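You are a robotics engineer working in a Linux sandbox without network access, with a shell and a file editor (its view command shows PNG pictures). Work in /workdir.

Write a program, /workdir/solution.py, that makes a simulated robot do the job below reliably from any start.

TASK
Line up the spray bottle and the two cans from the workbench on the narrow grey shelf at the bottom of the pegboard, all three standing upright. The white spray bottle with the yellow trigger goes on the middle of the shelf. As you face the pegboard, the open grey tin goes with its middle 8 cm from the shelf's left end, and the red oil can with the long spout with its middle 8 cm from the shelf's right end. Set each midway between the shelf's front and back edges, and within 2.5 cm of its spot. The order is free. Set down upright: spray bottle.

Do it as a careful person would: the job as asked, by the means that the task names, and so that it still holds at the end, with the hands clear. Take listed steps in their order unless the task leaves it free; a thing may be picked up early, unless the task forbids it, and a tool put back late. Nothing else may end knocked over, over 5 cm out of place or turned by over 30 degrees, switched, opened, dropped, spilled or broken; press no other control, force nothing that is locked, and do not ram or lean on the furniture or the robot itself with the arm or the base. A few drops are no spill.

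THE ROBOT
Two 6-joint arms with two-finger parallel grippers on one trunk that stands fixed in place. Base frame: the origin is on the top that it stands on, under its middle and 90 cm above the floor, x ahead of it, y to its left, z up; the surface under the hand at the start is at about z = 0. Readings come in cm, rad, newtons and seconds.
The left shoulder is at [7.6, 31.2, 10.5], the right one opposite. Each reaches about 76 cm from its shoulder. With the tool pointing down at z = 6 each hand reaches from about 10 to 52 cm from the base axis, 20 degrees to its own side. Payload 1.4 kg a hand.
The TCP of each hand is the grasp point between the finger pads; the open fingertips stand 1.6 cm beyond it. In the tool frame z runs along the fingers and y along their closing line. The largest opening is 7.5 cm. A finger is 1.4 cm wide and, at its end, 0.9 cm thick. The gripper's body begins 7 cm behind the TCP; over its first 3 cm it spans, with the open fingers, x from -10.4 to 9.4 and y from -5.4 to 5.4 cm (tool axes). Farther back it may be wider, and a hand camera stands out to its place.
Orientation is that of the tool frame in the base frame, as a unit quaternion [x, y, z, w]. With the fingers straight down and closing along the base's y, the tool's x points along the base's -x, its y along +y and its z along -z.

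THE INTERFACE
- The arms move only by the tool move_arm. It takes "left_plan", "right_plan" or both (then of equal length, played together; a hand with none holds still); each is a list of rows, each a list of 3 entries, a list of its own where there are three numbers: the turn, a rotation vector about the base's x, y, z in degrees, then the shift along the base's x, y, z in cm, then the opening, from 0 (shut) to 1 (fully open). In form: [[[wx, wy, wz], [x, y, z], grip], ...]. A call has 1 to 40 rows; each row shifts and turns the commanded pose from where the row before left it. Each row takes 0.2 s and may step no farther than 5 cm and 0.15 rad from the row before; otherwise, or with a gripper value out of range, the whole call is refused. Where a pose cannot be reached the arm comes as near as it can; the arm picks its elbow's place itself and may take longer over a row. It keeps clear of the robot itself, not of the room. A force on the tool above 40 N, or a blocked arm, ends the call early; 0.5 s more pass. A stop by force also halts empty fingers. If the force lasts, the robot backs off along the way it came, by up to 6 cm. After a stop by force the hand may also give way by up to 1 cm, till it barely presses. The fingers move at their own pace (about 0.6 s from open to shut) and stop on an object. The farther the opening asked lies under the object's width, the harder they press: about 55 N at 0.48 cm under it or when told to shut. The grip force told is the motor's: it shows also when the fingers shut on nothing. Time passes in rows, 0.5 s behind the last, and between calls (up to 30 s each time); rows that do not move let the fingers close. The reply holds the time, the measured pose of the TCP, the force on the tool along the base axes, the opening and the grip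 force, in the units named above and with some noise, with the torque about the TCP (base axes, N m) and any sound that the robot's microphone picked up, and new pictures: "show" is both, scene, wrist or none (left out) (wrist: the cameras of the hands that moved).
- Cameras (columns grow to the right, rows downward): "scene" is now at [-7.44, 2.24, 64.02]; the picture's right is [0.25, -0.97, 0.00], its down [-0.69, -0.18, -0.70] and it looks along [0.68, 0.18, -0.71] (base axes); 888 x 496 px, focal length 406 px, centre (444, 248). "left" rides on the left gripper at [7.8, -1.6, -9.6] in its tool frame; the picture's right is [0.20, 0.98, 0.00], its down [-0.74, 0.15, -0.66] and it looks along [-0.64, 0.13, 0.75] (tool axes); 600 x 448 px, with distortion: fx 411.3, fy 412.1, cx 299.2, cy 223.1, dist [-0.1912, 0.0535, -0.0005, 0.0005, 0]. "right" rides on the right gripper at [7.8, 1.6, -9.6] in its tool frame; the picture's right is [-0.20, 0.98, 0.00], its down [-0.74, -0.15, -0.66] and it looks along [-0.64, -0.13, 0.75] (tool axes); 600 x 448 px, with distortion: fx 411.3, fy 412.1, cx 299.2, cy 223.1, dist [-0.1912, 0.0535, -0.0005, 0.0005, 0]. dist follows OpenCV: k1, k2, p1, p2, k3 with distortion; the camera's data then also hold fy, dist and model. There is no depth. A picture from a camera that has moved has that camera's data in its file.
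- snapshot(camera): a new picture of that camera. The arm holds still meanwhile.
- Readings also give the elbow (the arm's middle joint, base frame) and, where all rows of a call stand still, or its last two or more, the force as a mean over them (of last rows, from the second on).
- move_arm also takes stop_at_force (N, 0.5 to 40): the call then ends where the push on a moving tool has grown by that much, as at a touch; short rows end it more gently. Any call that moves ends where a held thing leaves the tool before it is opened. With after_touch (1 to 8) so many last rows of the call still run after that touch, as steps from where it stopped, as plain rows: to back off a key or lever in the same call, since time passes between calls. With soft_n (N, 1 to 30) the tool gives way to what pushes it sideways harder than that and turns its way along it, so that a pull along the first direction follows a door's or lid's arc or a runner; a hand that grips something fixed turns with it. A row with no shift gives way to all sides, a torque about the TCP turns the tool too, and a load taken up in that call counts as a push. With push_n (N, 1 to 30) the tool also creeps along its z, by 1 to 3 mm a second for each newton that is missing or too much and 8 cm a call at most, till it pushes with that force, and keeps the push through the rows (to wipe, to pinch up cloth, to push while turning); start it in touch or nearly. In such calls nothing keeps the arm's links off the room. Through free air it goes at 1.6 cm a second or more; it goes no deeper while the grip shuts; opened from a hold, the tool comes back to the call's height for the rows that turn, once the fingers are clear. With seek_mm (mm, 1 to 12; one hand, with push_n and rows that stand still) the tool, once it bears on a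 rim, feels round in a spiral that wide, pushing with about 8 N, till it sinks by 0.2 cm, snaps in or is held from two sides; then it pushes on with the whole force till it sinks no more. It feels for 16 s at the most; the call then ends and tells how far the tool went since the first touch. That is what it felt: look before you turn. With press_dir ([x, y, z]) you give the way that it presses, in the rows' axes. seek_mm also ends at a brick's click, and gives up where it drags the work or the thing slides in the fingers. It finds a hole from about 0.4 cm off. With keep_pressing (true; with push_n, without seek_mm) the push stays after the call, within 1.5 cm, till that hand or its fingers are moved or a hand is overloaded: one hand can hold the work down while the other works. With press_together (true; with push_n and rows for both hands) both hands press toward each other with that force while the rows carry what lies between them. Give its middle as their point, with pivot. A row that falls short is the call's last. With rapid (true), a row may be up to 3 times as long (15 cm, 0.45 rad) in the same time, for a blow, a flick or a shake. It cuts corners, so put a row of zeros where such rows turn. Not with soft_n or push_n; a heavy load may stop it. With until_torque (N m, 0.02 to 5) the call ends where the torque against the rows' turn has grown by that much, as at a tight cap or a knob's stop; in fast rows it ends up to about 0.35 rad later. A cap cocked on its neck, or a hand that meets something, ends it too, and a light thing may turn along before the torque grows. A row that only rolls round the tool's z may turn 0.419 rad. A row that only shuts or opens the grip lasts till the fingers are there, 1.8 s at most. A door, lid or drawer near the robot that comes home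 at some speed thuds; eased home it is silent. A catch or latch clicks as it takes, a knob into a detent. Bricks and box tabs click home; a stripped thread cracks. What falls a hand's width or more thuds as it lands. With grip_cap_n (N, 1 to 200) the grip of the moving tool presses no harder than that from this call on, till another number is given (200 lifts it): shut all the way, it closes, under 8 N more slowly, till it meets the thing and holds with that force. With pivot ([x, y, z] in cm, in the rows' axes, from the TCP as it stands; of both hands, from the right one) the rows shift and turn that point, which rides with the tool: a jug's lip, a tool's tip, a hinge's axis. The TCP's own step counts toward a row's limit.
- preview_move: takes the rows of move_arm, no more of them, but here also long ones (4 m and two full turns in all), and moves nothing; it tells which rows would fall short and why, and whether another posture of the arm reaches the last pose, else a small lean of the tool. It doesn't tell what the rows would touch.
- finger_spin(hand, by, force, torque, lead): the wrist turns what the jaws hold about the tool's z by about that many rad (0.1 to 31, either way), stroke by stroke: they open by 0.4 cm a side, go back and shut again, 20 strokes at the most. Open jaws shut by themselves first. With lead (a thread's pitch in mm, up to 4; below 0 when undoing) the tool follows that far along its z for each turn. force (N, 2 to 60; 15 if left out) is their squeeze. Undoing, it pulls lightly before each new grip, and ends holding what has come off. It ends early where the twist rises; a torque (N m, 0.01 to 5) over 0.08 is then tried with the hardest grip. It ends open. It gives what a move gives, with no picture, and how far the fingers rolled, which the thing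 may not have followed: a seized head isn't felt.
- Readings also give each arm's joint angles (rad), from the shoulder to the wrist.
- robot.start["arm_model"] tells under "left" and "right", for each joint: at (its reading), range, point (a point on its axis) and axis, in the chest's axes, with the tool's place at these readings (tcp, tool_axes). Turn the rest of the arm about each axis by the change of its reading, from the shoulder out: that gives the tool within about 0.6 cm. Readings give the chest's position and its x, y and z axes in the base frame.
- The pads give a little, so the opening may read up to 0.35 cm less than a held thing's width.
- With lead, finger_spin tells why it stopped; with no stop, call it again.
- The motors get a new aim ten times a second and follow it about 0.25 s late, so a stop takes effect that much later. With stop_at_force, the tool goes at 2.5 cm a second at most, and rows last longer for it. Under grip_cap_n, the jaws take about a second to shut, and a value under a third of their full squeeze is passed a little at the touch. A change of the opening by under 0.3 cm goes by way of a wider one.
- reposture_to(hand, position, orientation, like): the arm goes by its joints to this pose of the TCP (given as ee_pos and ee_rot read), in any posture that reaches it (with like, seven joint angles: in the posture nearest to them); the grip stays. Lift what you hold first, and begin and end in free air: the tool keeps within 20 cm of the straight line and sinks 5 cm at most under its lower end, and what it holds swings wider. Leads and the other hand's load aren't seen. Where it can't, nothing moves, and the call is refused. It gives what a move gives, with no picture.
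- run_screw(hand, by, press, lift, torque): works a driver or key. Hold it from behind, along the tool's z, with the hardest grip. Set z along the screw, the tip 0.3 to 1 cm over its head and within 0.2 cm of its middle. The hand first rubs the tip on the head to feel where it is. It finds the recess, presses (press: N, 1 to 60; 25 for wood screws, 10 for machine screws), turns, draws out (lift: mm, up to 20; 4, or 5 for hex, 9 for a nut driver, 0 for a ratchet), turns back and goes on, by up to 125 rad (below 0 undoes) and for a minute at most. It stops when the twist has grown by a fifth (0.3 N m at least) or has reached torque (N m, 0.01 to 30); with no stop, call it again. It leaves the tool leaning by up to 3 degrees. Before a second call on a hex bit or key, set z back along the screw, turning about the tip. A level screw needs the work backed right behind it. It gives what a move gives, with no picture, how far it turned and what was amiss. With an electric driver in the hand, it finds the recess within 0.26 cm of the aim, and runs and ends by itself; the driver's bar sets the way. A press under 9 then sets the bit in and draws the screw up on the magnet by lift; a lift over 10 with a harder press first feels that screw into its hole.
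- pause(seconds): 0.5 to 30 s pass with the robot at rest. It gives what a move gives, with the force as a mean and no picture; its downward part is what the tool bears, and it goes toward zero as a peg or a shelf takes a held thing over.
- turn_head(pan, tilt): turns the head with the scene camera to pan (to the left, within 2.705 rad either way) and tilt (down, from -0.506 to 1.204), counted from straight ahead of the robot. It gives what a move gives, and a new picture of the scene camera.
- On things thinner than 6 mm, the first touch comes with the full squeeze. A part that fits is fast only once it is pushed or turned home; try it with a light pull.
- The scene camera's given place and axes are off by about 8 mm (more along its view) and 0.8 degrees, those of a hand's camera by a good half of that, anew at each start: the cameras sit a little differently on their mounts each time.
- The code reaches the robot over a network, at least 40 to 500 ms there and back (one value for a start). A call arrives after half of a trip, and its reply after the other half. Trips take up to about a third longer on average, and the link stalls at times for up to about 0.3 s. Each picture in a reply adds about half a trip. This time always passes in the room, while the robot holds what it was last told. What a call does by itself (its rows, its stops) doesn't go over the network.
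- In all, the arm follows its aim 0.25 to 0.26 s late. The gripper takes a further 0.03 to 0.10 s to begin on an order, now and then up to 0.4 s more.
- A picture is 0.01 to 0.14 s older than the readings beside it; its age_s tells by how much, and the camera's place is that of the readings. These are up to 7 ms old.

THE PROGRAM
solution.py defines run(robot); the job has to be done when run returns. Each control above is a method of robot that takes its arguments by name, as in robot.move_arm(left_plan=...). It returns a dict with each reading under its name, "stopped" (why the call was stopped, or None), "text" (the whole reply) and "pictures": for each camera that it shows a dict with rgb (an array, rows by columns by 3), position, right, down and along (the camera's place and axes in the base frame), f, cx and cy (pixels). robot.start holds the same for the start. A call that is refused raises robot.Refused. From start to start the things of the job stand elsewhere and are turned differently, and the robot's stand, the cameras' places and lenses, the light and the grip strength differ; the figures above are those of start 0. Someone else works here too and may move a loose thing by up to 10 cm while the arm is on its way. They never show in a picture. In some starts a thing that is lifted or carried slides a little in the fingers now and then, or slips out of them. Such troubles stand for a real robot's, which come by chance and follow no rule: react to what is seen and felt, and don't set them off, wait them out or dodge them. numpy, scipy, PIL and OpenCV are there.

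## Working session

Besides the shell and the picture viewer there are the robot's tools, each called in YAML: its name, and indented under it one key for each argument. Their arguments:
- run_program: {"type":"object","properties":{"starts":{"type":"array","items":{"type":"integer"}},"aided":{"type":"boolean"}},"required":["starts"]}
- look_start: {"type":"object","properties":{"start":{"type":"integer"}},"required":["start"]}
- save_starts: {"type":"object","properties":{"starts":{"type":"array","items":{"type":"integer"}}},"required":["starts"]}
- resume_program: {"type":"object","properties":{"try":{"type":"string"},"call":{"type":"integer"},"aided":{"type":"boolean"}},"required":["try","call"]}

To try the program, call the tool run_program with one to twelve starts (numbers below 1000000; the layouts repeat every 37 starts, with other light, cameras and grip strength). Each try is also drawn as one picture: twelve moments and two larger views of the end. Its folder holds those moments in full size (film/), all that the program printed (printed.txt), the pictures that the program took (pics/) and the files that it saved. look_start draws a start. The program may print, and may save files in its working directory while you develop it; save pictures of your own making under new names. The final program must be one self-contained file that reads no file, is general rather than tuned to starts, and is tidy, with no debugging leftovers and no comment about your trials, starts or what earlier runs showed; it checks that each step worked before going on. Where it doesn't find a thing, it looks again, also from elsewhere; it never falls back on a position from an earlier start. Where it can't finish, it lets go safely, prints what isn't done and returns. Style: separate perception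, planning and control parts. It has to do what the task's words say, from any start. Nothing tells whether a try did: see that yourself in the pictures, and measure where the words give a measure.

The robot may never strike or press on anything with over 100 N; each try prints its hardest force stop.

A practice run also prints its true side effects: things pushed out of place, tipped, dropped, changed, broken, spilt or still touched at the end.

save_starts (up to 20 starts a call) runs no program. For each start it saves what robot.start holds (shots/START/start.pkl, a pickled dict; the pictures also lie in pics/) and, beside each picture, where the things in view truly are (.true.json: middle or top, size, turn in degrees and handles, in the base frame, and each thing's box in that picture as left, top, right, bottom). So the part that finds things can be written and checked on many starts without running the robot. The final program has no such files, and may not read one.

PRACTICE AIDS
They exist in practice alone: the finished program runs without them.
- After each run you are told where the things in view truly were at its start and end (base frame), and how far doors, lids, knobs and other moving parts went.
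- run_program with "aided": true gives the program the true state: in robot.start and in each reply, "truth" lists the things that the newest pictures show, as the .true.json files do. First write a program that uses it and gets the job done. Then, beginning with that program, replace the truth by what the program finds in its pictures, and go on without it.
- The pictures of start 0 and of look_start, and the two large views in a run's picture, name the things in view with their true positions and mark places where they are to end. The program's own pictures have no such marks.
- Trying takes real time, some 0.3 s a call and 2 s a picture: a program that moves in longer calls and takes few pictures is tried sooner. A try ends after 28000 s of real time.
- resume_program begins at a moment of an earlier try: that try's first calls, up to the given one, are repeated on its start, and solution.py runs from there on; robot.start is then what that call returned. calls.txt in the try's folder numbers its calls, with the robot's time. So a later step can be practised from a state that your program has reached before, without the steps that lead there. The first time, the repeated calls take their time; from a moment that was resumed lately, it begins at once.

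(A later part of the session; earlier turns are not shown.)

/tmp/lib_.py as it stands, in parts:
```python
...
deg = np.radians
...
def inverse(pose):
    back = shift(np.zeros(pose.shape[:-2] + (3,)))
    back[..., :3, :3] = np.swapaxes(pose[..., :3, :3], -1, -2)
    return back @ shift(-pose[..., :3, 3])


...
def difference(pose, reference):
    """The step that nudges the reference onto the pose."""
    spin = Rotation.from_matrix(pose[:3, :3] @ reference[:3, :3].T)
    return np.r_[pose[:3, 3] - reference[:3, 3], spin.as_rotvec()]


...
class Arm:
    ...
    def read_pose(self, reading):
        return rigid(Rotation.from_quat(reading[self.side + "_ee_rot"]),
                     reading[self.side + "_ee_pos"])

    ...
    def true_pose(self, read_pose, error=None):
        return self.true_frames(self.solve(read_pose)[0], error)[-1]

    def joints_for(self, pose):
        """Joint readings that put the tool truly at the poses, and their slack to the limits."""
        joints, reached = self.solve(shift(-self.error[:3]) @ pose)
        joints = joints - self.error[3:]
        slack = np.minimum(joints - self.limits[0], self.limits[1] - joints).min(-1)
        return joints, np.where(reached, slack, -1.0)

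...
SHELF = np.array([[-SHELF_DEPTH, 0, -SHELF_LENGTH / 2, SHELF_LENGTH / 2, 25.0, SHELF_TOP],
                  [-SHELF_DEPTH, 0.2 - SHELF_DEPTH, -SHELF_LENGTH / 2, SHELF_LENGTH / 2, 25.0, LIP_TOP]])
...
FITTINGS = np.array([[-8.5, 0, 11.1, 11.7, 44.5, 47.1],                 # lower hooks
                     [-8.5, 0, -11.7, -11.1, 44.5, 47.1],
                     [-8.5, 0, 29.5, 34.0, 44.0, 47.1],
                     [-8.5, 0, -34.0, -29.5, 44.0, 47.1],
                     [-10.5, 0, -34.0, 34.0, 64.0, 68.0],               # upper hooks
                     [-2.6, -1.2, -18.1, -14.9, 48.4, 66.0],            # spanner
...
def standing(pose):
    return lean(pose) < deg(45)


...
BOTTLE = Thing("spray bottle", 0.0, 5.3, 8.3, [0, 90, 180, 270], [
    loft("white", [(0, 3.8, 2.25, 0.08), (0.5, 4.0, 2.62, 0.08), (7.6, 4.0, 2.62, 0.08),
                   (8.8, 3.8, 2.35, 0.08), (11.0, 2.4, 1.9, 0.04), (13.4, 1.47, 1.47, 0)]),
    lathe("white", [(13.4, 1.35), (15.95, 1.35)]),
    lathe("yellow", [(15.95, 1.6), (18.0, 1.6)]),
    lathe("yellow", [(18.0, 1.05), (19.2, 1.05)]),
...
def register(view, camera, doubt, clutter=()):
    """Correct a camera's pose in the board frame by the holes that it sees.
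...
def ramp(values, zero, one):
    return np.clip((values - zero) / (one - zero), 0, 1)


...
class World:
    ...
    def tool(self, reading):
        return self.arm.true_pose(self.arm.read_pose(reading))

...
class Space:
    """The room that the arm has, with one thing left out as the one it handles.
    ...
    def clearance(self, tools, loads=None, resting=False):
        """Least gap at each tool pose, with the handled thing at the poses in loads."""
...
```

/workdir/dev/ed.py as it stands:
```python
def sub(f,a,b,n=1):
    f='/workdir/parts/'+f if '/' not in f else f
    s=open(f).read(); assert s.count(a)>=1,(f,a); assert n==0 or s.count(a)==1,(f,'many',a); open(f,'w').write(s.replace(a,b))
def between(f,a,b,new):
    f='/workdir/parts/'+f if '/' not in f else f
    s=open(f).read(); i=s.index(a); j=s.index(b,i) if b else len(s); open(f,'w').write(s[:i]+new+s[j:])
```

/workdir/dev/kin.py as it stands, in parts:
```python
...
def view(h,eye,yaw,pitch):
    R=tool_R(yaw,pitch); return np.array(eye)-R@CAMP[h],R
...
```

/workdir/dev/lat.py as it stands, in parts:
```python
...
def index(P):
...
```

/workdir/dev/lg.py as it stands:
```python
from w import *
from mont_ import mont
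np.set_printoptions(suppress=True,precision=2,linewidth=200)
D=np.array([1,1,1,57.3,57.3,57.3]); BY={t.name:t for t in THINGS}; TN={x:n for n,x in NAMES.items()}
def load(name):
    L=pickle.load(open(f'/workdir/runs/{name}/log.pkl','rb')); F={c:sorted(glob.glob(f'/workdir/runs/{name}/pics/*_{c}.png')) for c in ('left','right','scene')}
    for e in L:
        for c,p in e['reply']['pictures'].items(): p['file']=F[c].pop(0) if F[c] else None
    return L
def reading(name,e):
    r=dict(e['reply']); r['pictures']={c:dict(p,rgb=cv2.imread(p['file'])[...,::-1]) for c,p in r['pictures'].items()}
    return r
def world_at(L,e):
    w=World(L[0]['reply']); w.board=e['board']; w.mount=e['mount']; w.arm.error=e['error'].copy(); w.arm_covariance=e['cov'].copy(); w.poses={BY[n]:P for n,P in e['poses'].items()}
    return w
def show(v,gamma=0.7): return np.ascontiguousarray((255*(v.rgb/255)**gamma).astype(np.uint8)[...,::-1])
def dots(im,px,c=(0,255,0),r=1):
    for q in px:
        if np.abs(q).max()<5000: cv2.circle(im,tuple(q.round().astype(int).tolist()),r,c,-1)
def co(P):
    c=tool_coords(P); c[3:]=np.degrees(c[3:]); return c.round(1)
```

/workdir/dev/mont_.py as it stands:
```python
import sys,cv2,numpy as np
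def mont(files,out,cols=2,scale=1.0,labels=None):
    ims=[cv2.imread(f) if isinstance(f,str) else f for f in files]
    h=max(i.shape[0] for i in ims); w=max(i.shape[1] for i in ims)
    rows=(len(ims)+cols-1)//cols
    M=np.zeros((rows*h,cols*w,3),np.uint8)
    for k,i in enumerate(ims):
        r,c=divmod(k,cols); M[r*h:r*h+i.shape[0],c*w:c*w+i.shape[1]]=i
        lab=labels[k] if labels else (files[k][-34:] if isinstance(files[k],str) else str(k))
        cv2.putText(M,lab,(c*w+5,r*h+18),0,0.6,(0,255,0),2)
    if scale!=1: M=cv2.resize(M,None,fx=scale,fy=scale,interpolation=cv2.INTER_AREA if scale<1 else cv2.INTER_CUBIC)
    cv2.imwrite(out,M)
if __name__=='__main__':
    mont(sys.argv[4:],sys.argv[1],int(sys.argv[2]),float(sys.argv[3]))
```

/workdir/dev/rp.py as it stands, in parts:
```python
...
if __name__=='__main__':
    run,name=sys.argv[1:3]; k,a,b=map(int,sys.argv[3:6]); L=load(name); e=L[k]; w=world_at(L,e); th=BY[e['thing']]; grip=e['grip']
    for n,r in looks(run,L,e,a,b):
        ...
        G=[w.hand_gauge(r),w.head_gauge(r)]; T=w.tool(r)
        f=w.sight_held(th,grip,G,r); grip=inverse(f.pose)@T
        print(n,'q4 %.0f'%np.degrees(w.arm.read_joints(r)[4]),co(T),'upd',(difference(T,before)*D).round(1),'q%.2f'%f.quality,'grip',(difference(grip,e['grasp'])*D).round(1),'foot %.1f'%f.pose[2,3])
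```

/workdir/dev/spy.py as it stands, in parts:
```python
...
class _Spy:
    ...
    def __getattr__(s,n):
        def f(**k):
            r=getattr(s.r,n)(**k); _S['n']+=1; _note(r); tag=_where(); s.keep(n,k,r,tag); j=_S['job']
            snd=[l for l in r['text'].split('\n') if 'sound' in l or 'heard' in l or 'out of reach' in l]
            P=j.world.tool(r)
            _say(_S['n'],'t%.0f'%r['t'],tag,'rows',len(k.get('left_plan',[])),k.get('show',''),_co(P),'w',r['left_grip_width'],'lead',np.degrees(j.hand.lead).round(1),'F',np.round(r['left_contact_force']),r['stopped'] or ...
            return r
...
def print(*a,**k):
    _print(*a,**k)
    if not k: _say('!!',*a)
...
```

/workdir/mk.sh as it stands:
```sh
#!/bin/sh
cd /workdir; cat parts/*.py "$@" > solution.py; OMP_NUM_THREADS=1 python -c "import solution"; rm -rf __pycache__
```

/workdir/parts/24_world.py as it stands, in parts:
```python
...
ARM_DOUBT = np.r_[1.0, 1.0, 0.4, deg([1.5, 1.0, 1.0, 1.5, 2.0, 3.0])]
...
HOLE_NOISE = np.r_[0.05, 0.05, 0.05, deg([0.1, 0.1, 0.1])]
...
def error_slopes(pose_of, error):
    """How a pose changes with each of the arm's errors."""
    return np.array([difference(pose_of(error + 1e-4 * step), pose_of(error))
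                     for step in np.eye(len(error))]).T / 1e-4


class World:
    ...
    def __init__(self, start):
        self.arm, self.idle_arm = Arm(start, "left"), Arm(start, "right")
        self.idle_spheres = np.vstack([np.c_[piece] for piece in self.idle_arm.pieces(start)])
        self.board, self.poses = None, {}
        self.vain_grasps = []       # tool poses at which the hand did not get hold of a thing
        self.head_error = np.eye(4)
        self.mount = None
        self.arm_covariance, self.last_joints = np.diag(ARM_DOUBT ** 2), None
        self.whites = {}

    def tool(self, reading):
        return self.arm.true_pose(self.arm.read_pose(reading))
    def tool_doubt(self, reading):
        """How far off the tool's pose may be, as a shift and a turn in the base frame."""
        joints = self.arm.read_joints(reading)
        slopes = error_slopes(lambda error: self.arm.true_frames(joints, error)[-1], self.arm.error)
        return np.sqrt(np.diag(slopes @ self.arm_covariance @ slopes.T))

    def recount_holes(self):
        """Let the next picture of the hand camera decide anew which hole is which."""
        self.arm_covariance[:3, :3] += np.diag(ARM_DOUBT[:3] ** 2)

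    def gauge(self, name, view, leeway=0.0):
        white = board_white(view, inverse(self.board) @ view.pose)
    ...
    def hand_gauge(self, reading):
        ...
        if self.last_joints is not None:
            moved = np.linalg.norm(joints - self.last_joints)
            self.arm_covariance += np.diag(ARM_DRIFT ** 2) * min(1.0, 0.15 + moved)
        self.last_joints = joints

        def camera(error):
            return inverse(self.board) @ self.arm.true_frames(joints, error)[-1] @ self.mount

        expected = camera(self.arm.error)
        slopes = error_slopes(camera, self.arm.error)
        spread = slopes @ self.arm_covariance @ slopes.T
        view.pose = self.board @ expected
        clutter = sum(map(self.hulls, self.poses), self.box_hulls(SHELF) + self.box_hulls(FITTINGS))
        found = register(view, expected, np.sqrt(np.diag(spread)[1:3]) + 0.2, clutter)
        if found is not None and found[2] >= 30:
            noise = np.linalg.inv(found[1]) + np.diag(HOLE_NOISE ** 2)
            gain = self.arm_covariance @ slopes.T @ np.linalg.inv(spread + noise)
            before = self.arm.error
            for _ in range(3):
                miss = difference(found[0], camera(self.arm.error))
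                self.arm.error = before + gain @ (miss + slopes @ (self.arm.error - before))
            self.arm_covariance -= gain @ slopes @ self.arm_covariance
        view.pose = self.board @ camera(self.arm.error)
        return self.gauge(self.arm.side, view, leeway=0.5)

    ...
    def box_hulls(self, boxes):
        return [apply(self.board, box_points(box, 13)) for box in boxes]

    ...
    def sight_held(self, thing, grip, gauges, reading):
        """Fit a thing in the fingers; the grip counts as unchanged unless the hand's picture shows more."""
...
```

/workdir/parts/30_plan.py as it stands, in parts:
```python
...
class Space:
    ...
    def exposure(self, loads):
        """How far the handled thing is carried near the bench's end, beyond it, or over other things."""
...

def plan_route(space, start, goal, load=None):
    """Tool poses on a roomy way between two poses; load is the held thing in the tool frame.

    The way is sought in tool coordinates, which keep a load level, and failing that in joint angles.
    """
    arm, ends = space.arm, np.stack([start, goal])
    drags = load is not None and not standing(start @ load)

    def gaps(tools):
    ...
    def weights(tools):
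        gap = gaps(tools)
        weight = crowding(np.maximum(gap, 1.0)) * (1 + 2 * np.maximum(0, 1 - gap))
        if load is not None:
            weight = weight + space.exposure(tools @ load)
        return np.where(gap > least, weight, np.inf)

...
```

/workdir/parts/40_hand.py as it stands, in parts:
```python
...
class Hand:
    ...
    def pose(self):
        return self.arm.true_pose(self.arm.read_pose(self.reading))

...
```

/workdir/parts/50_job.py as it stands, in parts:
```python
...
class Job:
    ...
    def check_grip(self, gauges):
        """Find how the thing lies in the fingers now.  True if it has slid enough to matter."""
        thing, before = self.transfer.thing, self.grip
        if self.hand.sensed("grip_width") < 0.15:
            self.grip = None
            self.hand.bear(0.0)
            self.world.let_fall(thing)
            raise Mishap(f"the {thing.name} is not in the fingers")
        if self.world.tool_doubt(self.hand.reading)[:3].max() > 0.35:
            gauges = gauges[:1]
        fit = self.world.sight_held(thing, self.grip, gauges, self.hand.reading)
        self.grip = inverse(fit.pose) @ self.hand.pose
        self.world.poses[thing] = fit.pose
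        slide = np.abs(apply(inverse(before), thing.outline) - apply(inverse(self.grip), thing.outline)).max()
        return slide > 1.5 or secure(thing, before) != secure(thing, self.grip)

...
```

```bash
cd /workdir/dev; cat > /tmp/e.py <<'EOF'
from ed import *
sub('24_world.py','''        self.arm_covariance, self.last_joints = np.diag(ARM_DOUBT ** 2), None
''','''        self.arm_covariance, self.last_joints = np.diag(ARM_DOUBT ** 2), None
        self.past_errors = []       # the arm's errors at the looks since the holes were last counted anew
        self.swinging = False       # whether the last look found the wrist far from where it was thought
''')
sub('24_world.py','''        self.arm_covariance[:3, :3] += np.diag(ARM_DOUBT[:3] ** 2)
''','''        self.arm_covariance[:3, :3] += np.diag(ARM_DOUBT[:3] ** 2)
        self.past_errors = []
''')
between('24_world.py','''        expected = camera(self.arm.error)
''','''        view.pose = self.board @ camera(self.arm.error)
''','''        # The holes are counted from the arm's usual error, which a passing swing of the wrist barely alters.
        before, usual = self.arm.error, camera(np.mean(self.past_errors or [self.arm.error], axis=0))
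        slopes = error_slopes(camera, before)
        spread = slopes @ self.arm_covariance @ slopes.T
        view.pose = self.board @ usual
        clutter = sum(map(self.hulls, self.poses), self.box_hulls(SHELF) + self.box_hulls(FITTINGS))
        found = register(view, usual, np.sqrt(np.diag(spread)[1:3]) + 0.2, clutter)
        if found is not None and found[2] >= 30:
            noise = np.linalg.inv(found[1]) + np.diag(HOLE_NOISE ** 2)
            gain = self.arm_covariance @ slopes.T @ np.linalg.inv(spread + noise)
            for _ in range(3):
                miss = difference(found[0], camera(self.arm.error))
                self.arm.error = before + gain @ (miss + slopes @ (self.arm.error - before))
            self.arm_covariance -= gain @ slopes @ self.arm_covariance
            self.past_errors.append(self.arm.error)
        self.swinging = np.linalg.norm(difference(camera(self.arm.error), camera(before))[3:]) > deg(2.0)
''')
sub('50_job.py','''        if self.world.tool_doubt(self.hand.reading)[:3].max() > 0.35:
''','''        if self.world.swinging or self.world.tool_doubt(self.hand.reading)[:3].max() > 0.35:
''')
sub('30_plan.py','''            weight = weight + space.exposure(tools @ load)
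''','''            # A load swings in the joints' play where the wrist is bent far sideways.
            bend = ramp(np.abs(arm.joints_for(tools)[0][:, 4]), deg(45), deg(70))
            weight = weight + space.exposure(tools @ load) + 2 * space.handled.weight * bend
''')
sub('/workdir/dev/rp.py',"th=BY[e['thing']]; grip=e['grip']","th=BY[e['thing']]; grip=e['grip']; w.past_errors=[x['error'] for x in L[k-24:k:2]]")
sub('/workdir/dev/rp.py',"f=w.sight_held(th,grip,G,r)","f=w.sight_held(th,grip,G[:1] if w.swinging else G,r)")
sub('/workdir/dev/rp.py',"'foot %.1f'%f.pose[2,3])","'foot %.1f'%f.pose[2,3],'SW'*int(w.swinging))")
EOF
PYTHONPATH=.:$PYTHONPATH python /tmp/e.py; OMP_NUM_THREADS=1 PYTHONPATH=.:$PYTHONPATH python rp.py 038_start208 039_start208 76 85 118 | sed 's/  */ /g'; OMP_NUM_THREADS=1 PYTHONPATH=.:$PYTHONPATH python rp.py 039_start208 039_start208 76 77 103 | sed 's/  */ /g'
```

```text
85 q4 -21 [46.9 19.5 14.9 -0.4 -0.4 -6.5] upd [-0. 0. -0. 0.1 -0. 0.1] q0.58 grip [ 0. 0. -0.1 -0.2 0. -0. ] foot 0.8 
87 q4 -34 [38.9 19.1 21.3 0.3 -0.3 -7.2] upd [ 0. 0.1 -0.1 0.3 -0.3 0.2] q0.58 grip [ 0. 0. -0.1 -0.2 0. -0. ] foot 7.2 
89 q4 -26 [31.9 22.3 27. -6.7 -0.4 -7.7] upd [-0.2 0. 0.1 -0.2 -0.4 -0.2] q0.55 grip [ 0. 0. -0.1 -0.2 0. -0. ] foot 12.8 
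91 q4 79 [ 28.9 31.2 31.7 -22.5 -8. -5.5] upd [ 0.2 0.8 0.4 -7.7 4.9 0.7] q0.35 grip [ 0. 0. -0.1 -0.2 0. -0. ] foot 17.7 SW
92 q4 79 [ 28.7 30.5 30.8 -23.5 -4.5 -5.4] upd [-0.2 -0.6 -0.9 3.7 -1.7 -0.5] q0.37 grip [ 0. 0. -0.1 -0.2 0. -0. ] foot 16.7 SW
94 q4 81 [ 28.5 31.6 39.1 -21.9 0. -5.4] upd [-0.3 -0.5 -0.3 3.5 -1.4 0.2] q0.32 grip [ 0. 0. -0.1 -0.2 0. -0. ] foot 25.0 SW
96 q4 81 [ 31.5 38.2 44.5 -21. -4.9 -5.4] upd [ 0.2 0.5 -0. -0.8 -0.1 0.2] q0.54 grip [ 0. 0. -0.1 -0.2 0. -0. ] foot 30.4 
98 q4 65 [ 39.5 41. 43.9 -18.3 2.1 -8.2] upd [ 0.3 0.1 1.2 0.9 -2.7 -0.7] q0.44 grip [ 0. 0.1 -0. -0.2 0.9 0. ] foot 29.8 SW
100 q4 20 [44.9 36.7 41.3 0.1 1.3 -3.5] upd [-0.4 -0.2 -1.4 0.4 3.9 0.1] q0.44 grip [ 0. 0.1 -0. -0.2 0.9 0. ] foot 27.1 SW
104 q4 21 [45.4 36.8 43.2 0.2 2. -7. ] upd [-0. -0. -0. -0.1 0.1 0.1] q0.50 grip [ 0. 0.1 -0. -0.2 0.9 0. ] foot 29.0 
106 q4 15 [55.2 36.3 43.3 -0.1 2.1 -7.9] upd [ 0.1 -0.3 0. 0.1 0.3 0. ] q0.44 grip [ 0. 0.1 -0. -0.2 0.9 0. ] foot 29.1 
110 q4 15 [55.2 36.6 41.9 -0. 2.1 -8.4] upd [ 0. -0.2 -0. -0. 0.1 -0.2] q0.50 grip [ 0. 0.1 -0. -0.2 -0.3 0.1] foot 27.7 
114 q4 15 [55.2 36.6 40. -0.1 0.3 -7.2] upd [ 0. -0.1 0. 0. -0. -0. ] q0.48 grip [ 0. 0.1 -0. -0.2 -0.3 0.1] foot 25.9 
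117 q4 15 [ 54.9 36.9 40.1 0.3 0.2 -12.8] upd [-0.1 -0.1 0.4 0.2 -0.8 -0.1] q0.46 grip [-0. 0.1 -0. -0.1 -3.1 0.2] foot 25.9 
84 q4 -22 [46.7 19.5 15. 0. -0.1 -6.4] upd [-0. -0. -0. 0.1 0. 0. ] q0.57 grip [-0.1 -0. 0.2 -0.1 0.2 0. ] foot 0.6 
86 q4 -36 [38.8 19. 21.3 1.1 -0.1 -7.1] upd [ 0. 0.1 -0.1 0.3 -0.3 0.2] q0.58 grip [-0.1 -0. 0.2 -0.1 0.2 0. ] foot 6.9 
88 q4 -28 [31.7 22.2 27. -6.1 0.1 -7.4] upd [-0.1 0.1 0.1 -0.2 -0.3 -0.1] q0.53 grip [-0.1 -0. 0.2 -0.1 0.2 0. ] foot 12.7 
90 q4 79 [ 28.6 31.1 31.4 -22. -8.1 -5. ] upd [ 0.2 0.8 0. -8. 5.2 0.5] q0.32 grip [-0.1 -0. 0.2 -0.1 0.2 0. ] foot 17.2 SW
91 q4 80 [ 28.3 30.3 30.5 -23.5 -6.3 -4.5] upd [-0.2 -0.6 -1. 1.9 -0.8 -0.6] q0.34 grip [-0.1 -0. 0.2 -0.1 0.2 0. ] foot 16.2 SW
94 q4 47 [ 29.4 27.8 41. -16.1 2.2 -6.8] upd [-0.6 0. 1.6 3.5 -4.9 0.1] q0.31 grip [-0.1 -0. 0.2 -0.1 0.2 0. ] foot 26.7 SW
96 q4 81 [ 31.5 36.9 42.7 -22.8 -10.9 -5.7] upd [ 0.5 0.6 -1. -6.7 2.5 0. ] q0.35 grip [-0.1 -0. 0.2 -0.1 0.2 0. ] foot 28.6 SW
98 q4 66 [ 39.2 40.4 45.1 -18.8 8.6 -9.5] upd [-0.1 -0.3 2.6 9. -6.8 -0.3] q0.30 grip [-0.1 -0. 0.2 -0.1 0.2 0. ] foot 31.0 SW
99 q4 65 [ 39.4 40.7 43.8 -18.5 4. -7.9] upd [ 0.1 0.2 -1.2 -4. 2.9 -0.1] q0.41 grip [-0.1 0. 0.1 0. 0.7 0.2] foot 29.5 SW
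102 q4 41 [42.6 41.2 43.8 -4.5 2.1 -4.5] upd [-0.2 -0.2 -0.6 0.8 1.9 0.1] q0.44 grip [-0.1 0. 0.1 0. 0.7 0.2] foot 29.4 SW
```

```bash
cd /workdir/dev; cat > /tmp/t.py <<'EOF'
from lg import *
import importlib.util
src=''.join(open(f).read() for f in sorted(glob.glob('/workdir/dev/bak/parts_037/[123]*.py')))
i=src.index('def plan_route'); ns=dict(vars(lib_)); exec(src[i:],ns); old=ns['plan_route']
part=int(sys.argv[1]); k=0
for d in sorted(glob.glob('/workdir/runs/0[23]*_start*')):
    name=d.split('/')[-1]
    if not os.path.exists(d+'/log.pkl') or int(name[:3])<28: continue
    L=pickle.load(open(d+'/log.pkl','rb')); n=1
    while n<len(L):
        if 'deliver/travel' in L[n]['tag'] and L[n]['grip'] is not None:
            m=n
            while m+1<len(L) and 'deliver/travel' in L[m+1]['tag']: m+=1
            k+=1
            if k%2==part and m+1<len(L) and L[m+1]['tag'].endswith('deliver/watch/look'):
                e=L[n]; w=world_at(L,e); th=BY[e['thing']]; a=w.tool(L[n-1]['reply']); b=w.tool(L[m]['reply']); load=inverse(e['grip'])
                sp=Space(w,L[n]['reply']['left_grip_width'],th); out=[]
                for f in (old,plan_route):
                    t0=time.time(); R=np.array(f(sp,a,b,load)); t=time.time()-t0
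                    if not len(R): out.append((0,0,0,0,t)); continue
                    q=np.degrees(w.arm.joints_for(R)[0][:,4]); g=sp.clearance(R,R@load,resting=not standing(a@load))
                    out.append((np.abs(q).max(),len(R),g[3:-3].min() if len(g)>7 else g.min(),sp.exposure(R@load).sum(),t))
                print(name[4:].replace('start',''),n,th.name[:3],*['%.0f %d %.1f %.0f %.1f'%o for o in out],flush=True)
            n=m
        n+=1
EOF
export OMP_NUM_THREADS=1 PYTHONPATH=.:$PYTHONPATH; python /tmp/t.py 0 > /tmp/o0.txt & python /tmp/t.py 1 > /tmp/o1.txt; wait; cat /tmp/o0.txt /tmp/o1.txt > /tmp/o.txt; wc -l /tmp/o.txt; echo "run call thing | old: q4 len gap expo time | new"; awk '$4>58||$9>58||$10==0||$5==0||$11<$6-0.7' /tmp/o.txt | sort; awk '{a+=$8;b+=$13;c+=$5;d+=$10}END{print a/NR,b/NR,c/NR,d/NR}' /tmp/o.txt
```

```text
195 /tmp/o.txt
run call thing | old: q4 len gap expo time | new
130 38 oil 79 34 3.4 0 0.6 77 36 3.7 0 0.8
132 76 oil 65 31 3.7 0 0.5 60 30 3.0 0 0.7
133 132 oil 78 38 3.6 0 0.8 78 42 2.5 0 1.0
134 27 oil 59 36 4.1 32 1.0 55 35 3.4 37 1.2
134 75 spr 72 57 2.6 15 1.2 30 55 2.0 22 1.4
135 112 oil 71 43 2.3 0 0.7 69 40 2.3 0 1.2
136 117 oil 71 45 3.2 0 0.9 70 43 3.2 0 1.1
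136 74 spr 59 30 4.2 0 0.9 57 33 4.2 0 1.1
137 121 oil 73 32 3.8 0 0.8 71 35 3.0 0 1.0
138 127 oil 71 41 3.1 0 0.8 69 42 3.0 0 0.9
139 101 oil 76 38 3.7 0 0.8 73 42 2.7 0 0.9
140 123 oil 63 38 4.7 0 0.7 61 38 3.5 0 0.9
141 67 oil 79 42 3.8 8 0.7 76 56 3.8 2 0.9
141 78 oil 76 43 3.0 3 1.2 76 55 3.7 1 1.2
143 130 oil 75 33 3.9 0 0.5 71 37 3.1 0 0.5
144 150 oil 77 37 3.6 0 0.6 75 39 3.2 0 0.7
145 30 oil 61 37 3.7 0 0.6 57 36 3.1 0 0.7
146 209 oil 68 37 3.1 0 0.6 68 38 3.7 0 0.7
147 168 oil 79 38 2.5 0 0.6 76 38 2.8 0 1.1
148 31 oil 72 38 2.7 0 0.9 72 38 2.7 0 1.1
149 117 oil 82 38 2.1 0 0.7 82 51 1.9 0 0.8
149 70 spr 70 30 4.2 0 0.8 66 34 3.9 0 1.1
150 120 oil 81 35 3.5 0 0.6 79 37 3.2 0 0.9
151 31 oil 80 35 3.3 0 0.9 79 42 2.7 0 1.1
152 122 oil 73 32 3.5 0 0.7 67 37 3.1 0 1.1
153 121 oil 77 42 1.9 0 0.5 76 46 1.9 0 0.8
153 32 spr 66 45 1.3 1 0.9 45 48 1.3 0 0.8
154 76 oil 70 34 3.8 0 0.5 70 38 3.8 0 0.6
155 71 oil 75 36 3.6 1 0.4 75 30 2.5 2 0.5
156 121 oil 77 42 3.5 0 0.5 77 41 3.7 0 0.6
157 123 oil 75 39 2.0 0 1.0 74 41 2.0 0 0.6
158 118 oil 80 42 2.9 0 0.6 80 49 2.6 0 0.6
159 75 oil 61 38 3.4 0 0.5 61 40 3.3 0 0.5
160 74 oil 65 29 4.2 0 0.4 61 29 3.6 0 0.7
161 164 oil 67 32 3.6 0 0.8 65 33 2.8 0 0.7
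161 190 oil 70 33 3.3 0 0.7 64 35 3.2 0 0.7
162 26 oil 59 30 3.9 0 0.5 52 33 3.3 0 0.6
163 30 oil 61 40 4.2 0 0.7 59 40 2.9 0 0.7
164 76 oil 68 37 4.3 0 0.7 70 37 3.5 0 0.7
165 131 oil 64 44 3.9 0 0.8 61 42 3.5 0 0.9
166 119 oil 72 45 3.0 0 0.9 71 43 3.0 0 0.8
167 38 oil 80 34 3.5 0 0.6 77 36 3.7 0 0.8
168 72 oil 71 40 3.6 0 0.6 71 41 3.7 0 0.8
168 77 oil 72 43 3.8 0 0.6 70 42 3.3 0 1.0
169 77 oil 72 32 4.0 0 0.6 61 31 2.7 0 0.7
170 119 oil 79 36 3.3 0 0.6 79 40 3.0 0 0.6
171 29 oil 61 42 4.0 32 1.2 56 42 4.6 39 1.3
171 80 spr 72 56 2.6 16 1.1 31 51 1.9 19 1.3
172 118 oil 67 43 1.8 0 0.7 63 50 1.8 0 0.8
173 121 oil 68 45 3.0 0 1.0 66 50 2.4 0 0.9
173 76 spr 59 29 3.8 0 0.7 57 32 4.3 0 0.9
174 123 oil 72 32 3.8 0 0.7 71 33 3.6 0 0.7
175 117 oil 71 41 2.5 0 1.0 71 43 3.0 0 0.9
176 64 oil 76 39 3.9 0 0.5 73 39 3.6 0 0.7
177 125 oil 63 38 4.6 0 0.4 61 36 3.4 0 0.6
178 119 oil 78 43 3.9 10 0.9 76 55 4.0 2 1.1
179 78 oil 62 35 3.9 0 0.8 51 37 4.2 0 0.9
180 130 oil 76 36 3.9 0 0.6 72 36 2.7 0 0.7
181 121 oil 78 39 3.2 0 0.9 77 39 3.0 0 1.1
181 30 spr 59 39 1.4 0 1.1 48 37 1.4 0 1.0
182 30 oil 60 37 4.1 0 0.9 58 35 3.3 0 0.9
183 149 oil 72 39 3.8 0 0.9 66 37 3.0 0 0.9
183 28 spr 70 41 1.5 11 1.3 30 44 1.5 10 1.3
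184 130 oil 79 38 2.6 0 0.9 79 41 2.8 0 1.1
208 27 oil 61 35 4.1 29 1.0 56 36 3.5 32 0.9
208 90 spr 63 13 3.9 15 0.5 61 12 4.4 14 0.6
0.798462 0.853846 35.8 36.5692
```

```bash
cd /workdir/dev; cat > /tmp/e.py <<'EOF'
from ed import *
sub('30_plan.py','''            # A load swings in the joints' play where the wrist is bent far sideways.
            bend = ramp(np.abs(arm.joints_for(tools)[0][:, 4]), deg(45), deg(70))
            weight = weight + space.exposure(tools @ load) + 2 * space.handled.weight * bend
''','''            weight = weight + space.exposure(tools @ load)
        if space.handled is BOTTLE:
            # So heavy a load swings where the wrist is bent far sideways.
            weight = weight + 10 * ramp(np.abs(arm.joints_for(tools)[0][:, 4]), deg(45), deg(70))
''')
EOF
export OMP_NUM_THREADS=1 PYTHONPATH=.:$PYTHONPATH; python /tmp/e.py; grep -n "plan_route(" ../parts/*.py; cat > /tmp/t.py <<'EOF'
from lg import *
L=load('039_start208'); e=L[75]; w=world_at(L,e); a=w.tool(L[74]['reply']); b=L[94]; b=w.arm.true_pose(w.arm.read_pose(b['reply']),L[95]['error']); load_=inverse(e['grip'])
sp=Space(w,2.8,BOTTLE); R=np.array(plan_route(sp,a,b,load_))
for P,q,g in list(zip(R,np.degrees(w.arm.joints_for(R)[0]),sp.clearance(R,R@load_)))[::5]: print(co(P),q.round(),g.round(1))
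EOF
python /tmp/t.py | sed 's/  */ /g'; cd ..; ./mk.sh dev/spy.py
```

```text
../parts/30_plan.py:461:def plan_route(space, start, goal, load=None):
../parts/50_job.py:117:            route = plan_route(Space(self.world, self.hand.opening, floor=floor), self.hand.pose, goal)
../parts/50_job.py:120:            route = plan_route(space, self.hand.pose, goal, inverse(self.grip))
[46.4 19.4 15.6 1. 0. -6.5] [-25. -2. 158. -71. -24. 3.] 1.2
[43.6 18.8 19.7 0.7 0. -6.5] [-29. -18. 157. -54. -28. 3.] 3.1
[40.3 18.2 23.9 -0.9 0. -6.5] [-34. -33. 154. -37. -32. 4.] 5.5
[41.2 20.2 28.6 -3.5 0.1 -6.4] [-25. -37. 144. -22. -20. 2.] 5.5
[40.1 20.7 33.3 -7.3 0.2 -6.2] [-22. -41. 135. -8. -13. 1.] 5.5
[40. 21.2 38.3 -9.1 0.3 -6.1] [-19. -38. 122. 3. -8. 1.] 5.5
[40.7 21.8 43.6 -9.3 0.4 -6. ] [-16. -32. 106. 12. -5. 1.] 5.5
[44.9 25.9 44. -7.9 0.5 -5.9] [ -3. -25. 102. 9. 7. -0.] 3.3
[47.6 30. 46.3 -7.7 0.5 -5.8] [ 8. -17. 92. 12. 17. -1.] 3.8
[49.9 34.2 49.1 -7.8 0.5 -5.8] [16. -8. 77. 16. 25. -2.] 5.5
[46.7 37.7 46. -4. 0.5 -5.8] [ 24. -16. 92. 10. 29. -3.] 4.3
```

run_program:
  starts: [245,282,209,210,211,212,213,214]
  aided: true

```text
start 245: the program ran to its end; ended at 357 s after 169 calls; force stops 0; side effects: none; picture: runs/040_start245/film.png
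truly, at the start (base frame, cm): degreaser spray bottle middle [44.0, 19.9, 11.2], turned 0.0 degrees; nut tin middle [36.8, 32.0, 3.0], turned 8.0 degrees; oil can middle [32.1, 15.1, 9.4], turned 105.0 degrees; bench scale tare button middle [38.7, -35.5, 1.9], slid to -0.0 (shut 0.0, open 0.2); bench scale middle [47.3, -30.0, 0.9], turned -90.0 degrees; degreaser spray bottle trigger middle [40.9, 19.9, 18.0], turned to -0.0 degrees (shut 0.0, open 20.0); clogged sanding disc middle [30.0, -14.5, 0.1], turned -60.0 degrees; ink pad lid middle [36.6, -48.9, 0.2], turned to 180.0 degrees (shut 0.0, open 180.0); rubber stamp middle [26.8, -53.0, 3.9], turned -90.0 degrees; ink pad middle [36.6, -56.0, 0.7], turned 0.0 degrees; measuring jug middle [47.8, -69.0, 7.3], turned -120.0 degrees; blue backing pad middle [47.3, -27.0, 55.0], turned 30.0 degrees; job card middle [7.8, -56.0, 0.0], turned -86.0 degrees; yellow backing pad middle [47.3, -45.0, 55.0], turned 30.0 degrees
truly, at the end (base frame, cm): degreaser spray bottle middle [52.2, 37.3, 37.0], turned 8.0 degrees; pegboard shelf top [52.7, 37.0, 25.8], turned -90.0 degrees; nut tin middle [52.8, 52.9, 28.8], turned 115.0 degrees; oil can middle [52.9, 21.0, 35.2], turned 149.0 degrees; bench scale tare button middle [38.7, -35.5, 1.9], slid to -0.0 (shut 0.0, open 0.2); bench scale middle [47.3, -30.0, 0.9], turned -90.0 degrees; clogged sanding disc middle [30.0, -14.5, 0.1], turned -60.0 degrees; ink pad lid middle [36.6, -48.9, 0.2], turned to 180.0 degrees (shut 0.0, open 180.0); rubber stamp middle [26.8, -53.0, 3.9], turned -90.0 degrees; ink pad middle [36.6, -56.0, 0.7], turned 0.0 degrees; degreaser spray bottle trigger middle [49.2, 36.9, 43.8], turned to -0.0 degrees (shut 0.0, open 20.0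); blue backing pad middle [47.3, -27.0, 55.0], turned 30.0 degrees
truly, parts that move: bench scale tare button slides from 0 (shut) to 2 (open) mm: -0 at the start, -0 to -0 on the way, -0 at the end; degreaser spray bottle trigger turns from 0 (shut) to 20 (open) degrees: -0 at the start, -0 to -0 on the way, -0 at the end; ink pad lid turns from 0 (shut) to 180 (open) degrees: 180 at the start, 180 to 180 on the way, 180 at the end
Looking again: the oil can has slid in the fingers.
Looking again: a move ended early (stopped in row 8 (left hand): the held thing left the tool; the commanded pose is now the measured one).
Looking again: the grey tin is not in the fingers.
Looking again: the grey tin is not where it was thought to be.

start 282: the program ran to its end; ended at 368 s after 146 calls; force stops 0; side effects: none; picture: runs/040_start282/film.png
truly, at the start (base frame, cm): degreaser spray bottle middle [44.0, 19.9, 11.2], turned 0.0 degrees; nut tin middle [36.8, 32.0, 3.0], turned 8.0 degrees; oil can middle [32.1, 15.1, 9.4], turned 105.0 degrees; bench scale tare button middle [38.7, -35.5, 1.9], slid to -0.0 (shut 0.0, open 0.2); bench scale middle [47.3, -30.0, 0.9], turned -90.0 degrees; degreaser spray bottle trigger middle [40.9, 19.9, 18.0], turned to -0.0 degrees (shut 0.0, open 20.0); clogged sanding disc middle [30.0, -14.5, 0.1], turned -60.0 degrees; ink pad lid middle [36.6, -48.9, 0.2], turned to 180.0 degrees (shut 0.0, open 180.0); rubber stamp middle [26.8, -53.0, 3.9], turned -90.0 degrees; ink pad middle [36.6, -56.0, 0.7], turned 0.0 degrees; measuring jug middle [47.8, -69.0, 7.3], turned -120.0 degrees; blue backing pad middle [47.3, -27.0, 55.0], turned 30.0 degrees
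truly, at the end (base frame, cm): degreaser spray bottle middle [52.1, 36.9, 37.0], turned 0.0 degrees; pegboard shelf top [52.7, 37.0, 25.8], turned -90.0 degrees; nut tin middle [52.5, 52.9, 28.8], turned 14.0 degrees; oil can middle [53.1, 21.2, 35.2], turned 139.0 degrees; bench scale tare button middle [38.7, -35.5, 1.9], slid to -0.0 (shut 0.0, open 0.2); bench scale middle [47.3, -30.0, 0.9], turned -90.0 degrees; clogged sanding disc middle [30.0, -14.5, 0.1], turned -60.0 degrees; ink pad lid middle [36.6, -48.9, 0.2], turned to 180.0 degrees (shut 0.0, open 180.0); degreaser spray bottle trigger middle [49.0, 36.9, 43.8], turned to -0.0 degrees (shut 0.0, open 20.0); ink pad middle [36.6, -56.0, 0.7], turned 0.0 degrees; measuring jug middle [47.8, -69.0, 7.3], turned -120.0 degrees; blue backing pad middle [47.3, -27.0, 55.0], turned 30.0 degrees
truly, parts that move: bench scale tare button slides from 0 (shut) to 2 (open) mm: -0 at the start, -0 to -0 on the way, -0 at the end; degreaser spray bottle trigger turns from 0 (shut) to 20 (open) degrees: -0 at the start, -0 to -0 on the way, -0 at the end; ink pad lid turns from 0 (shut) to 180 (open) degrees: 180 at the start, 180 to 180 on the way, 180 at the end

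start 209: the program ran to its end; ended at 400 s after 176 calls; force stops 0; side effects: none; picture: runs/040_start209/film.png
truly, at the start (base frame, cm): degreaser spray bottle middle [38.4, 17.0, 11.2], turned 0.0 degrees; pegboard shelf top [52.7, 27.0, 25.8], turned -90.0 degrees; nut tin middle [38.9, 33.8, 3.0], turned -6.0 degrees; oil can middle [50.0, 11.0, 9.4], turned 9.0 degrees; degreaser spray bottle trigger middle [35.3, 17.0, 18.0], turned to -0.0 degrees (shut 0.0, open 20.0); bench scale middle [47.3, -40.0, 0.9], turned -90.0 degrees; clogged sanding disc middle [30.0, -24.5, 0.1], turned -60.0 degrees; bench scale tare button middle [38.7, -45.5, 1.9], slid to -0.0 (shut 0.0, open 0.2)
truly, at the end (base frame, cm): degreaser spray bottle middle [52.0, 27.0, 37.0], turned 0.0 degrees; pegboard shelf top [52.7, 27.0, 25.8], turned -90.0 degrees; nut tin middle [52.5, 43.0, 28.8], turned 42.0 degrees; oil can middle [52.9, 11.1, 35.2], turned 70.0 degrees; bench scale middle [47.3, -40.0, 0.9], turned -90.0 degrees; clogged sanding disc middle [30.0, -24.5, 0.1], turned -60.0 degrees; bench scale tare button middle [38.7, -45.5, 1.9], slid to -0.0 (shut 0.0, open 0.2); socket switch middle [58.4, -45.5, 18.7], turned to -7.0 degrees (shut -7.0, open 7.0); degreaser spray bottle trigger middle [49.0, 27.0, 43.8], turned to -0.0 degrees (shut 0.0, open 20.0); masking tape middle [55.2, 58.8, 61.8], turned 79.0 degrees
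truly, parts that move: degreaser spray bottle trigger turns from 0 (shut) to 20 (open) degrees: -0 at the start, -0 to -0 on the way, -0 at the end; bench scale tare button slides from 0 (shut) to 2 (open) mm: -0 at the start, -0 to -0 on the way, -0 at the end; socket switch turns from -7 (shut) to 7 (open) degrees: -7 at the start, -7 to -7 on the way, -7 at the end; second socket switch turns from -7 (shut) to 7 (open) degrees: 7 at the start, 7 to 7 on the way, 7 at the end

start 210: the program ran to its end; ended at 317 s after 151 calls; force stops 0; side effects: none; picture: runs/040_start210/film.png
truly, at the start (base frame, cm): degreaser spray bottle middle [33.2, 17.8, 11.2], turned 0.0 degrees; pegboard shelf top [52.7, 27.0, 25.8], turned -90.0 degrees; nut tin middle [39.8, 30.0, 3.0], turned 97.0 degrees; oil can middle [47.3, 9.1, 9.4], turned -5.0 degrees; degreaser spray bottle trigger middle [30.1, 17.8, 18.0], turned to -0.0 degrees (shut 0.0, open 20.0); clogged sanding disc middle [30.0, -24.5, 0.1], turned -60.0 degrees; bench scale middle [47.3, -40.0, 0.9], turned -90.0 degrees; bench scale tare button middle [38.7, -45.5, 1.9], slid to -0.0 (shut 0.0, open 0.2)
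truly, at the end (base frame, cm): degreaser spray bottle middle [52.0, 27.2, 37.0], turned -8.0 degrees; pegboard shelf top [52.7, 27.0, 25.8], turned -90.0 degrees; nut tin middle [52.8, 42.9, 28.8], turned 123.0 degrees; oil can middle [53.1, 11.0, 35.2], turned 69.0 degrees; clogged sanding disc middle [30.0, -24.5, 0.1], turned -60.0 degrees; bench scale middle [47.3, -40.0, 0.9], turned -90.0 degrees; bench scale tare button middle [38.7, -45.5, 1.9], slid to -0.0 (shut 0.0, open 0.2); socket switch middle [58.4, -45.5, 18.7], turned to -7.0 degrees (shut -7.0, open 7.0); degreaser spray bottle trigger middle [49.0, 27.6, 43.8], turned to -0.0 degrees (shut 0.0, open 20.0); masking tape middle [55.2, 58.8, 61.8], turned 79.0 degrees
truly, parts that move: degreaser spray bottle trigger turns from 0 (shut) to 20 (open) degrees: -0 at the start, -0 to -0 on the way, -0 at the end; bench scale tare button slides from 0 (shut) to 2 (open) mm: -0 at the start, -0 to -0 on the way, -0 at the end; socket switch turns from -7 (shut) to 7 (open) degrees: -7 at the start, -7 to -7 on the way, -7 at the end; second socket switch turns from -7 (shut) to 7 (open) degrees: 7 at the start, 7 to 7 on the way, 7 at the end

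start 211: the program ran to its end; ended at 339 s after 149 calls; force stops 0; side effects: none; picture: runs/040_start211/film.png
truly, at the start (base frame, cm): degreaser spray bottle middle [41.5, 25.7, 11.2], turned 0.0 degrees; pegboard shelf top [47.7, 42.0, 25.8], turned -90.0 degrees; nut tin middle [38.1, 44.2, 3.0], turned 174.0 degrees; oil can middle [22.4, 16.8, 9.4], turned -75.0 degrees; bench scale middle [42.3, -25.0, 0.9], turned -90.0 degrees; bench scale tare button middle [33.7, -30.5, 1.9], slid to -0.0 (shut 0.0, open 0.2); socket switch middle [53.4, -30.5, 18.7], turned to -7.0 degrees (shut -7.0, open 7.0); second socket switch middle [53.4, -33.5, 18.7], turned to 7.0 degrees (shut -7.0, open 7.0); clogged sanding disc middle [25.0, -9.5, 0.1], turned -60.0 degrees; degreaser spray bottle trigger middle [38.4, 25.7, 18.0], turned to -0.0 degrees (shut 0.0, open 20.0); ink pad lid middle [31.6, -43.9, 0.2], turned to 180.0 degrees (shut 0.0, open 180.0)
truly, at the end (base frame, cm): degreaser spray bottle middle [47.2, 41.8, 37.0], turned 11.0 degrees; pegboard shelf top [47.7, 42.0, 25.8], turned -90.0 degrees; nut tin middle [47.9, 58.0, 28.8], turned 178.0 degrees; oil can middle [48.0, 26.1, 35.2], turned -51.0 degrees; bench scale middle [42.3, -25.0, 0.9], turned -90.0 degrees; bench scale tare button middle [33.7, -30.5, 1.9], slid to -0.0 (shut 0.0, open 0.2); socket switch middle [53.4, -30.5, 18.7], turned to -7.0 degrees (shut -7.0, open 7.0); second socket switch middle [53.4, -33.5, 18.7], turned to 7.0 degrees (shut -7.0, open 7.0); clogged sanding disc middle [25.0, -9.5, 0.1], turned -60.0 degrees; degreaser spray bottle trigger middle [44.1, 41.3, 43.8], turned to -0.0 degrees (shut 0.0, open 20.0); ink pad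 lid middle [31.6, -43.9, 0.2], turned to 180.0 degrees (shut 0.0, open 180.0); blue backing pad middle [42.3, -22.0, 55.0], turned 30.0 degrees; spanner middle [50.8, 25.6, 57.2], turned 168.0 degrees
truly, parts that move: bench scale tare button slides from 0 (shut) to 2 (open) mm: -0 at the start, -0 to -0 on the way, -0 at the end; socket switch turns from -7 (shut) to 7 (open) degrees: -7 at the start, -7 to -7 on the way, -7 at the end; second socket switch turns from -7 (shut) to 7 (open) degrees: 7 at the start, 7 to 7 on the way, 7 at the end; degreaser spray bottle trigger turns from 0 (shut) to 20 (open) degrees: -0 at the start, -0 to -0 on the way, -0 at the end; ink pad lid turns from 0 (shut) to 180 (open) degrees: 180 at the start, 180 to 180 on the way, 180 at the end

start 212: the program ran to its end; ended at 356 s after 150 calls; force stops 0; side effects: none; picture: runs/040_start212/film.png
truly, at the start (base frame, cm): degreaser spray bottle middle [36.2, 17.7, 11.2], turned 0.0 degrees; pegboard shelf top [47.7, 32.0, 25.8], turned -90.0 degrees; nut tin middle [36.8, 35.8, 3.0], turned -2.0 degrees; oil can middle [45.8, 0.7, 9.4], turned -107.0 degrees; bench scale middle [42.3, -35.0, 0.9], turned -90.0 degrees; clogged sanding disc middle [25.0, -19.5, 0.1], turned -60.0 degrees; degreaser spray bottle trigger middle [33.1, 17.7, 18.0], turned to -0.0 degrees (shut 0.0, open 20.0)
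truly, at the end (base frame, cm): degreaser spray bottle middle [47.1, 32.0, 37.0], turned -1.0 degrees; pegboard shelf top [47.7, 32.0, 25.8], turned -90.0 degrees; nut tin middle [47.6, 47.8, 28.8], turned 19.0 degrees; oil can middle [47.7, 16.0, 35.2], turned -70.0 degrees; bench scale middle [42.3, -35.0, 0.9], turned -90.0 degrees; clogged sanding disc middle [25.0, -19.5, 0.1], turned -60.0 degrees; bench scale tare button middle [33.7, -40.5, 1.9], slid to -0.0 (shut 0.0, open 0.2); degreaser spray bottle trigger middle [44.0, 32.0, 43.8], turned to -0.0 degrees (shut 0.0, open 20.0); masking tape middle [50.2, 63.8, 61.8], turned 79.0 degrees; blue backing pad middle [42.3, -32.0, 55.0], turned 30.0 degrees
truly, parts that move: degreaser spray bottle trigger turns from 0 (shut) to 20 (open) degrees: -0 at the start, -0 to -0 on the way, -0 at the end; bench scale tare button slides from 0 (shut) to 2 (open) mm: -0 at the start, -0 to -0 on the way, -0 at the end

start 213: the program ran to its end; ended at 460 s after 186 calls; force stops 0; side effects: none; picture: runs/040_start213/film.png
truly, at the start (base frame, cm): degreaser spray bottle middle [19.7, 15.0, 11.2], turned 0.0 degrees; pegboard shelf top [47.7, 22.0, 25.8], turned -90.0 degrees; nut tin middle [26.1, 27.7, 3.0], turned 172.0 degrees; oil can middle [24.8, -7.1, 9.4], turned 15.0 degrees; clogged sanding disc middle [25.0, -29.5, 0.1], turned -60.0 degrees; bench scale middle [42.3, -45.0, 0.9], turned -90.0 degrees; bench scale tare button middle [33.7, -50.5, 1.9], slid to -0.0 (shut 0.0, open 0.2); degreaser spray bottle trigger middle [16.6, 15.0, 18.0], turned to -0.0 degrees (shut 0.0, open 20.0); ink pad lid middle [31.6, -63.9, 0.2], turned to 180.0 degrees (shut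 0.0, open 180.0); blue backing pad middle [42.3, -42.0, 55.0], turned 30.0 degrees
truly, at the end (base frame, cm): degreaser spray bottle middle [47.2, 22.2, 37.0], turned -9.0 degrees; pegboard shelf top [47.7, 22.0, 25.8], turned -90.0 degrees; nut tin middle [47.7, 38.0, 28.8], turned -121.0 degrees; oil can middle [48.0, 6.1, 35.2], turned 66.0 degrees; clogged sanding disc middle [25.0, -29.5, 0.1], turned -60.0 degrees; bench scale middle [42.3, -45.0, 0.9], turned -90.0 degrees; bench scale tare button middle [33.7, -50.5, 1.9], slid to -0.0 (shut 0.0, open 0.2); degreaser spray bottle trigger middle [44.2, 22.7, 43.8], turned to -0.0 degrees (shut 0.0, open 20.0); masking tape middle [50.2, 53.8, 61.8], turned 79.0 degrees
truly, parts that move: bench scale tare button slides from 0 (shut) to 2 (open) mm: -0 at the start, -0 to -0 on the way, -0 at the end; degreaser spray bottle trigger turns from 0 (shut) to 20 (open) degrees: -0 at the start, -0 to -0 on the way, -0 at the end; ink pad lid turns from 0 (shut) to 180 (open) degrees: 180 at the start, 180 to 180 on the way, 180 at the end; socket switch turns from -7 (shut) to 7 (open) degrees: -7 at the start, -7 to -7 on the way, -7 at the end; second socket switch turns from -7 (shut) to 7 (open) degrees: 7 at the start, 7 to 7 on the way, 7 at the end

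start 214: the program ran to its end; ended at 356 s after 156 calls; force stops 0; side effects: none; picture: runs/040_start214/film.png
truly, at the start (base frame, cm): degreaser spray bottle middle [48.5, 8.7, 11.2], turned 0.0 degrees; pegboard shelf top [52.7, 27.0, 25.8], turned -90.0 degrees; nut tin middle [41.3, 32.5, 3.0], turned 1.0 degrees; oil can middle [33.9, -8.0, 9.4], turned -83.0 degrees; clogged sanding disc middle [30.0, -24.5, 0.1], turned -60.0 degrees; bench scale middle [47.3, -40.0, 0.9], turned -90.0 degrees; bench scale tare button middle [38.7, -45.5, 1.9], slid to -0.0 (shut 0.0, open 0.2); degreaser spray bottle trigger middle [45.4, 8.7, 18.0], turned to -0.0 degrees (shut 0.0, open 20.0)
truly, at the end (base frame, cm): degreaser spray bottle middle [52.3, 27.1, 37.0], turned 1.0 degrees; pegboard shelf top [52.7, 27.0, 25.8], turned -90.0 degrees; nut tin middle [52.9, 43.1, 28.8], turned 14.0 degrees; oil can middle [53.2, 11.0, 35.2], turned -15.0 degrees; clogged sanding disc middle [30.0, -24.5, 0.1], turned -60.0 degrees; bench scale middle [47.3, -40.0, 0.9], turned -90.0 degrees; bench scale tare button middle [38.7, -45.5, 1.9], slid to -0.0 (shut 0.0, open 0.2); socket switch middle [58.4, -45.5, 18.7], turned to -7.0 degrees (shut -7.0, open 7.0); degreaser spray bottle trigger middle [49.2, 27.0, 43.8], turned to -0.0 degrees (shut 0.0, open 20.0)
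truly, parts that move: bench scale tare button slides from 0 (shut) to 2 (open) mm: -0 at the start, -0 to -0 on the way, -0 at the end; degreaser spray bottle trigger turns from 0 (shut) to 20 (open) degrees: -0 at the start, -0 to -0 on the way, -0 at the end; socket switch turns from -7 (shut) to 7 (open) degrees: -7 at the start, -7 to -7 on the way, -7 at the end; second socket switch turns from -7 (shut) to 7 (open) degrees: 7 at the start, 7 to 7 on the way, 7 at the end
```

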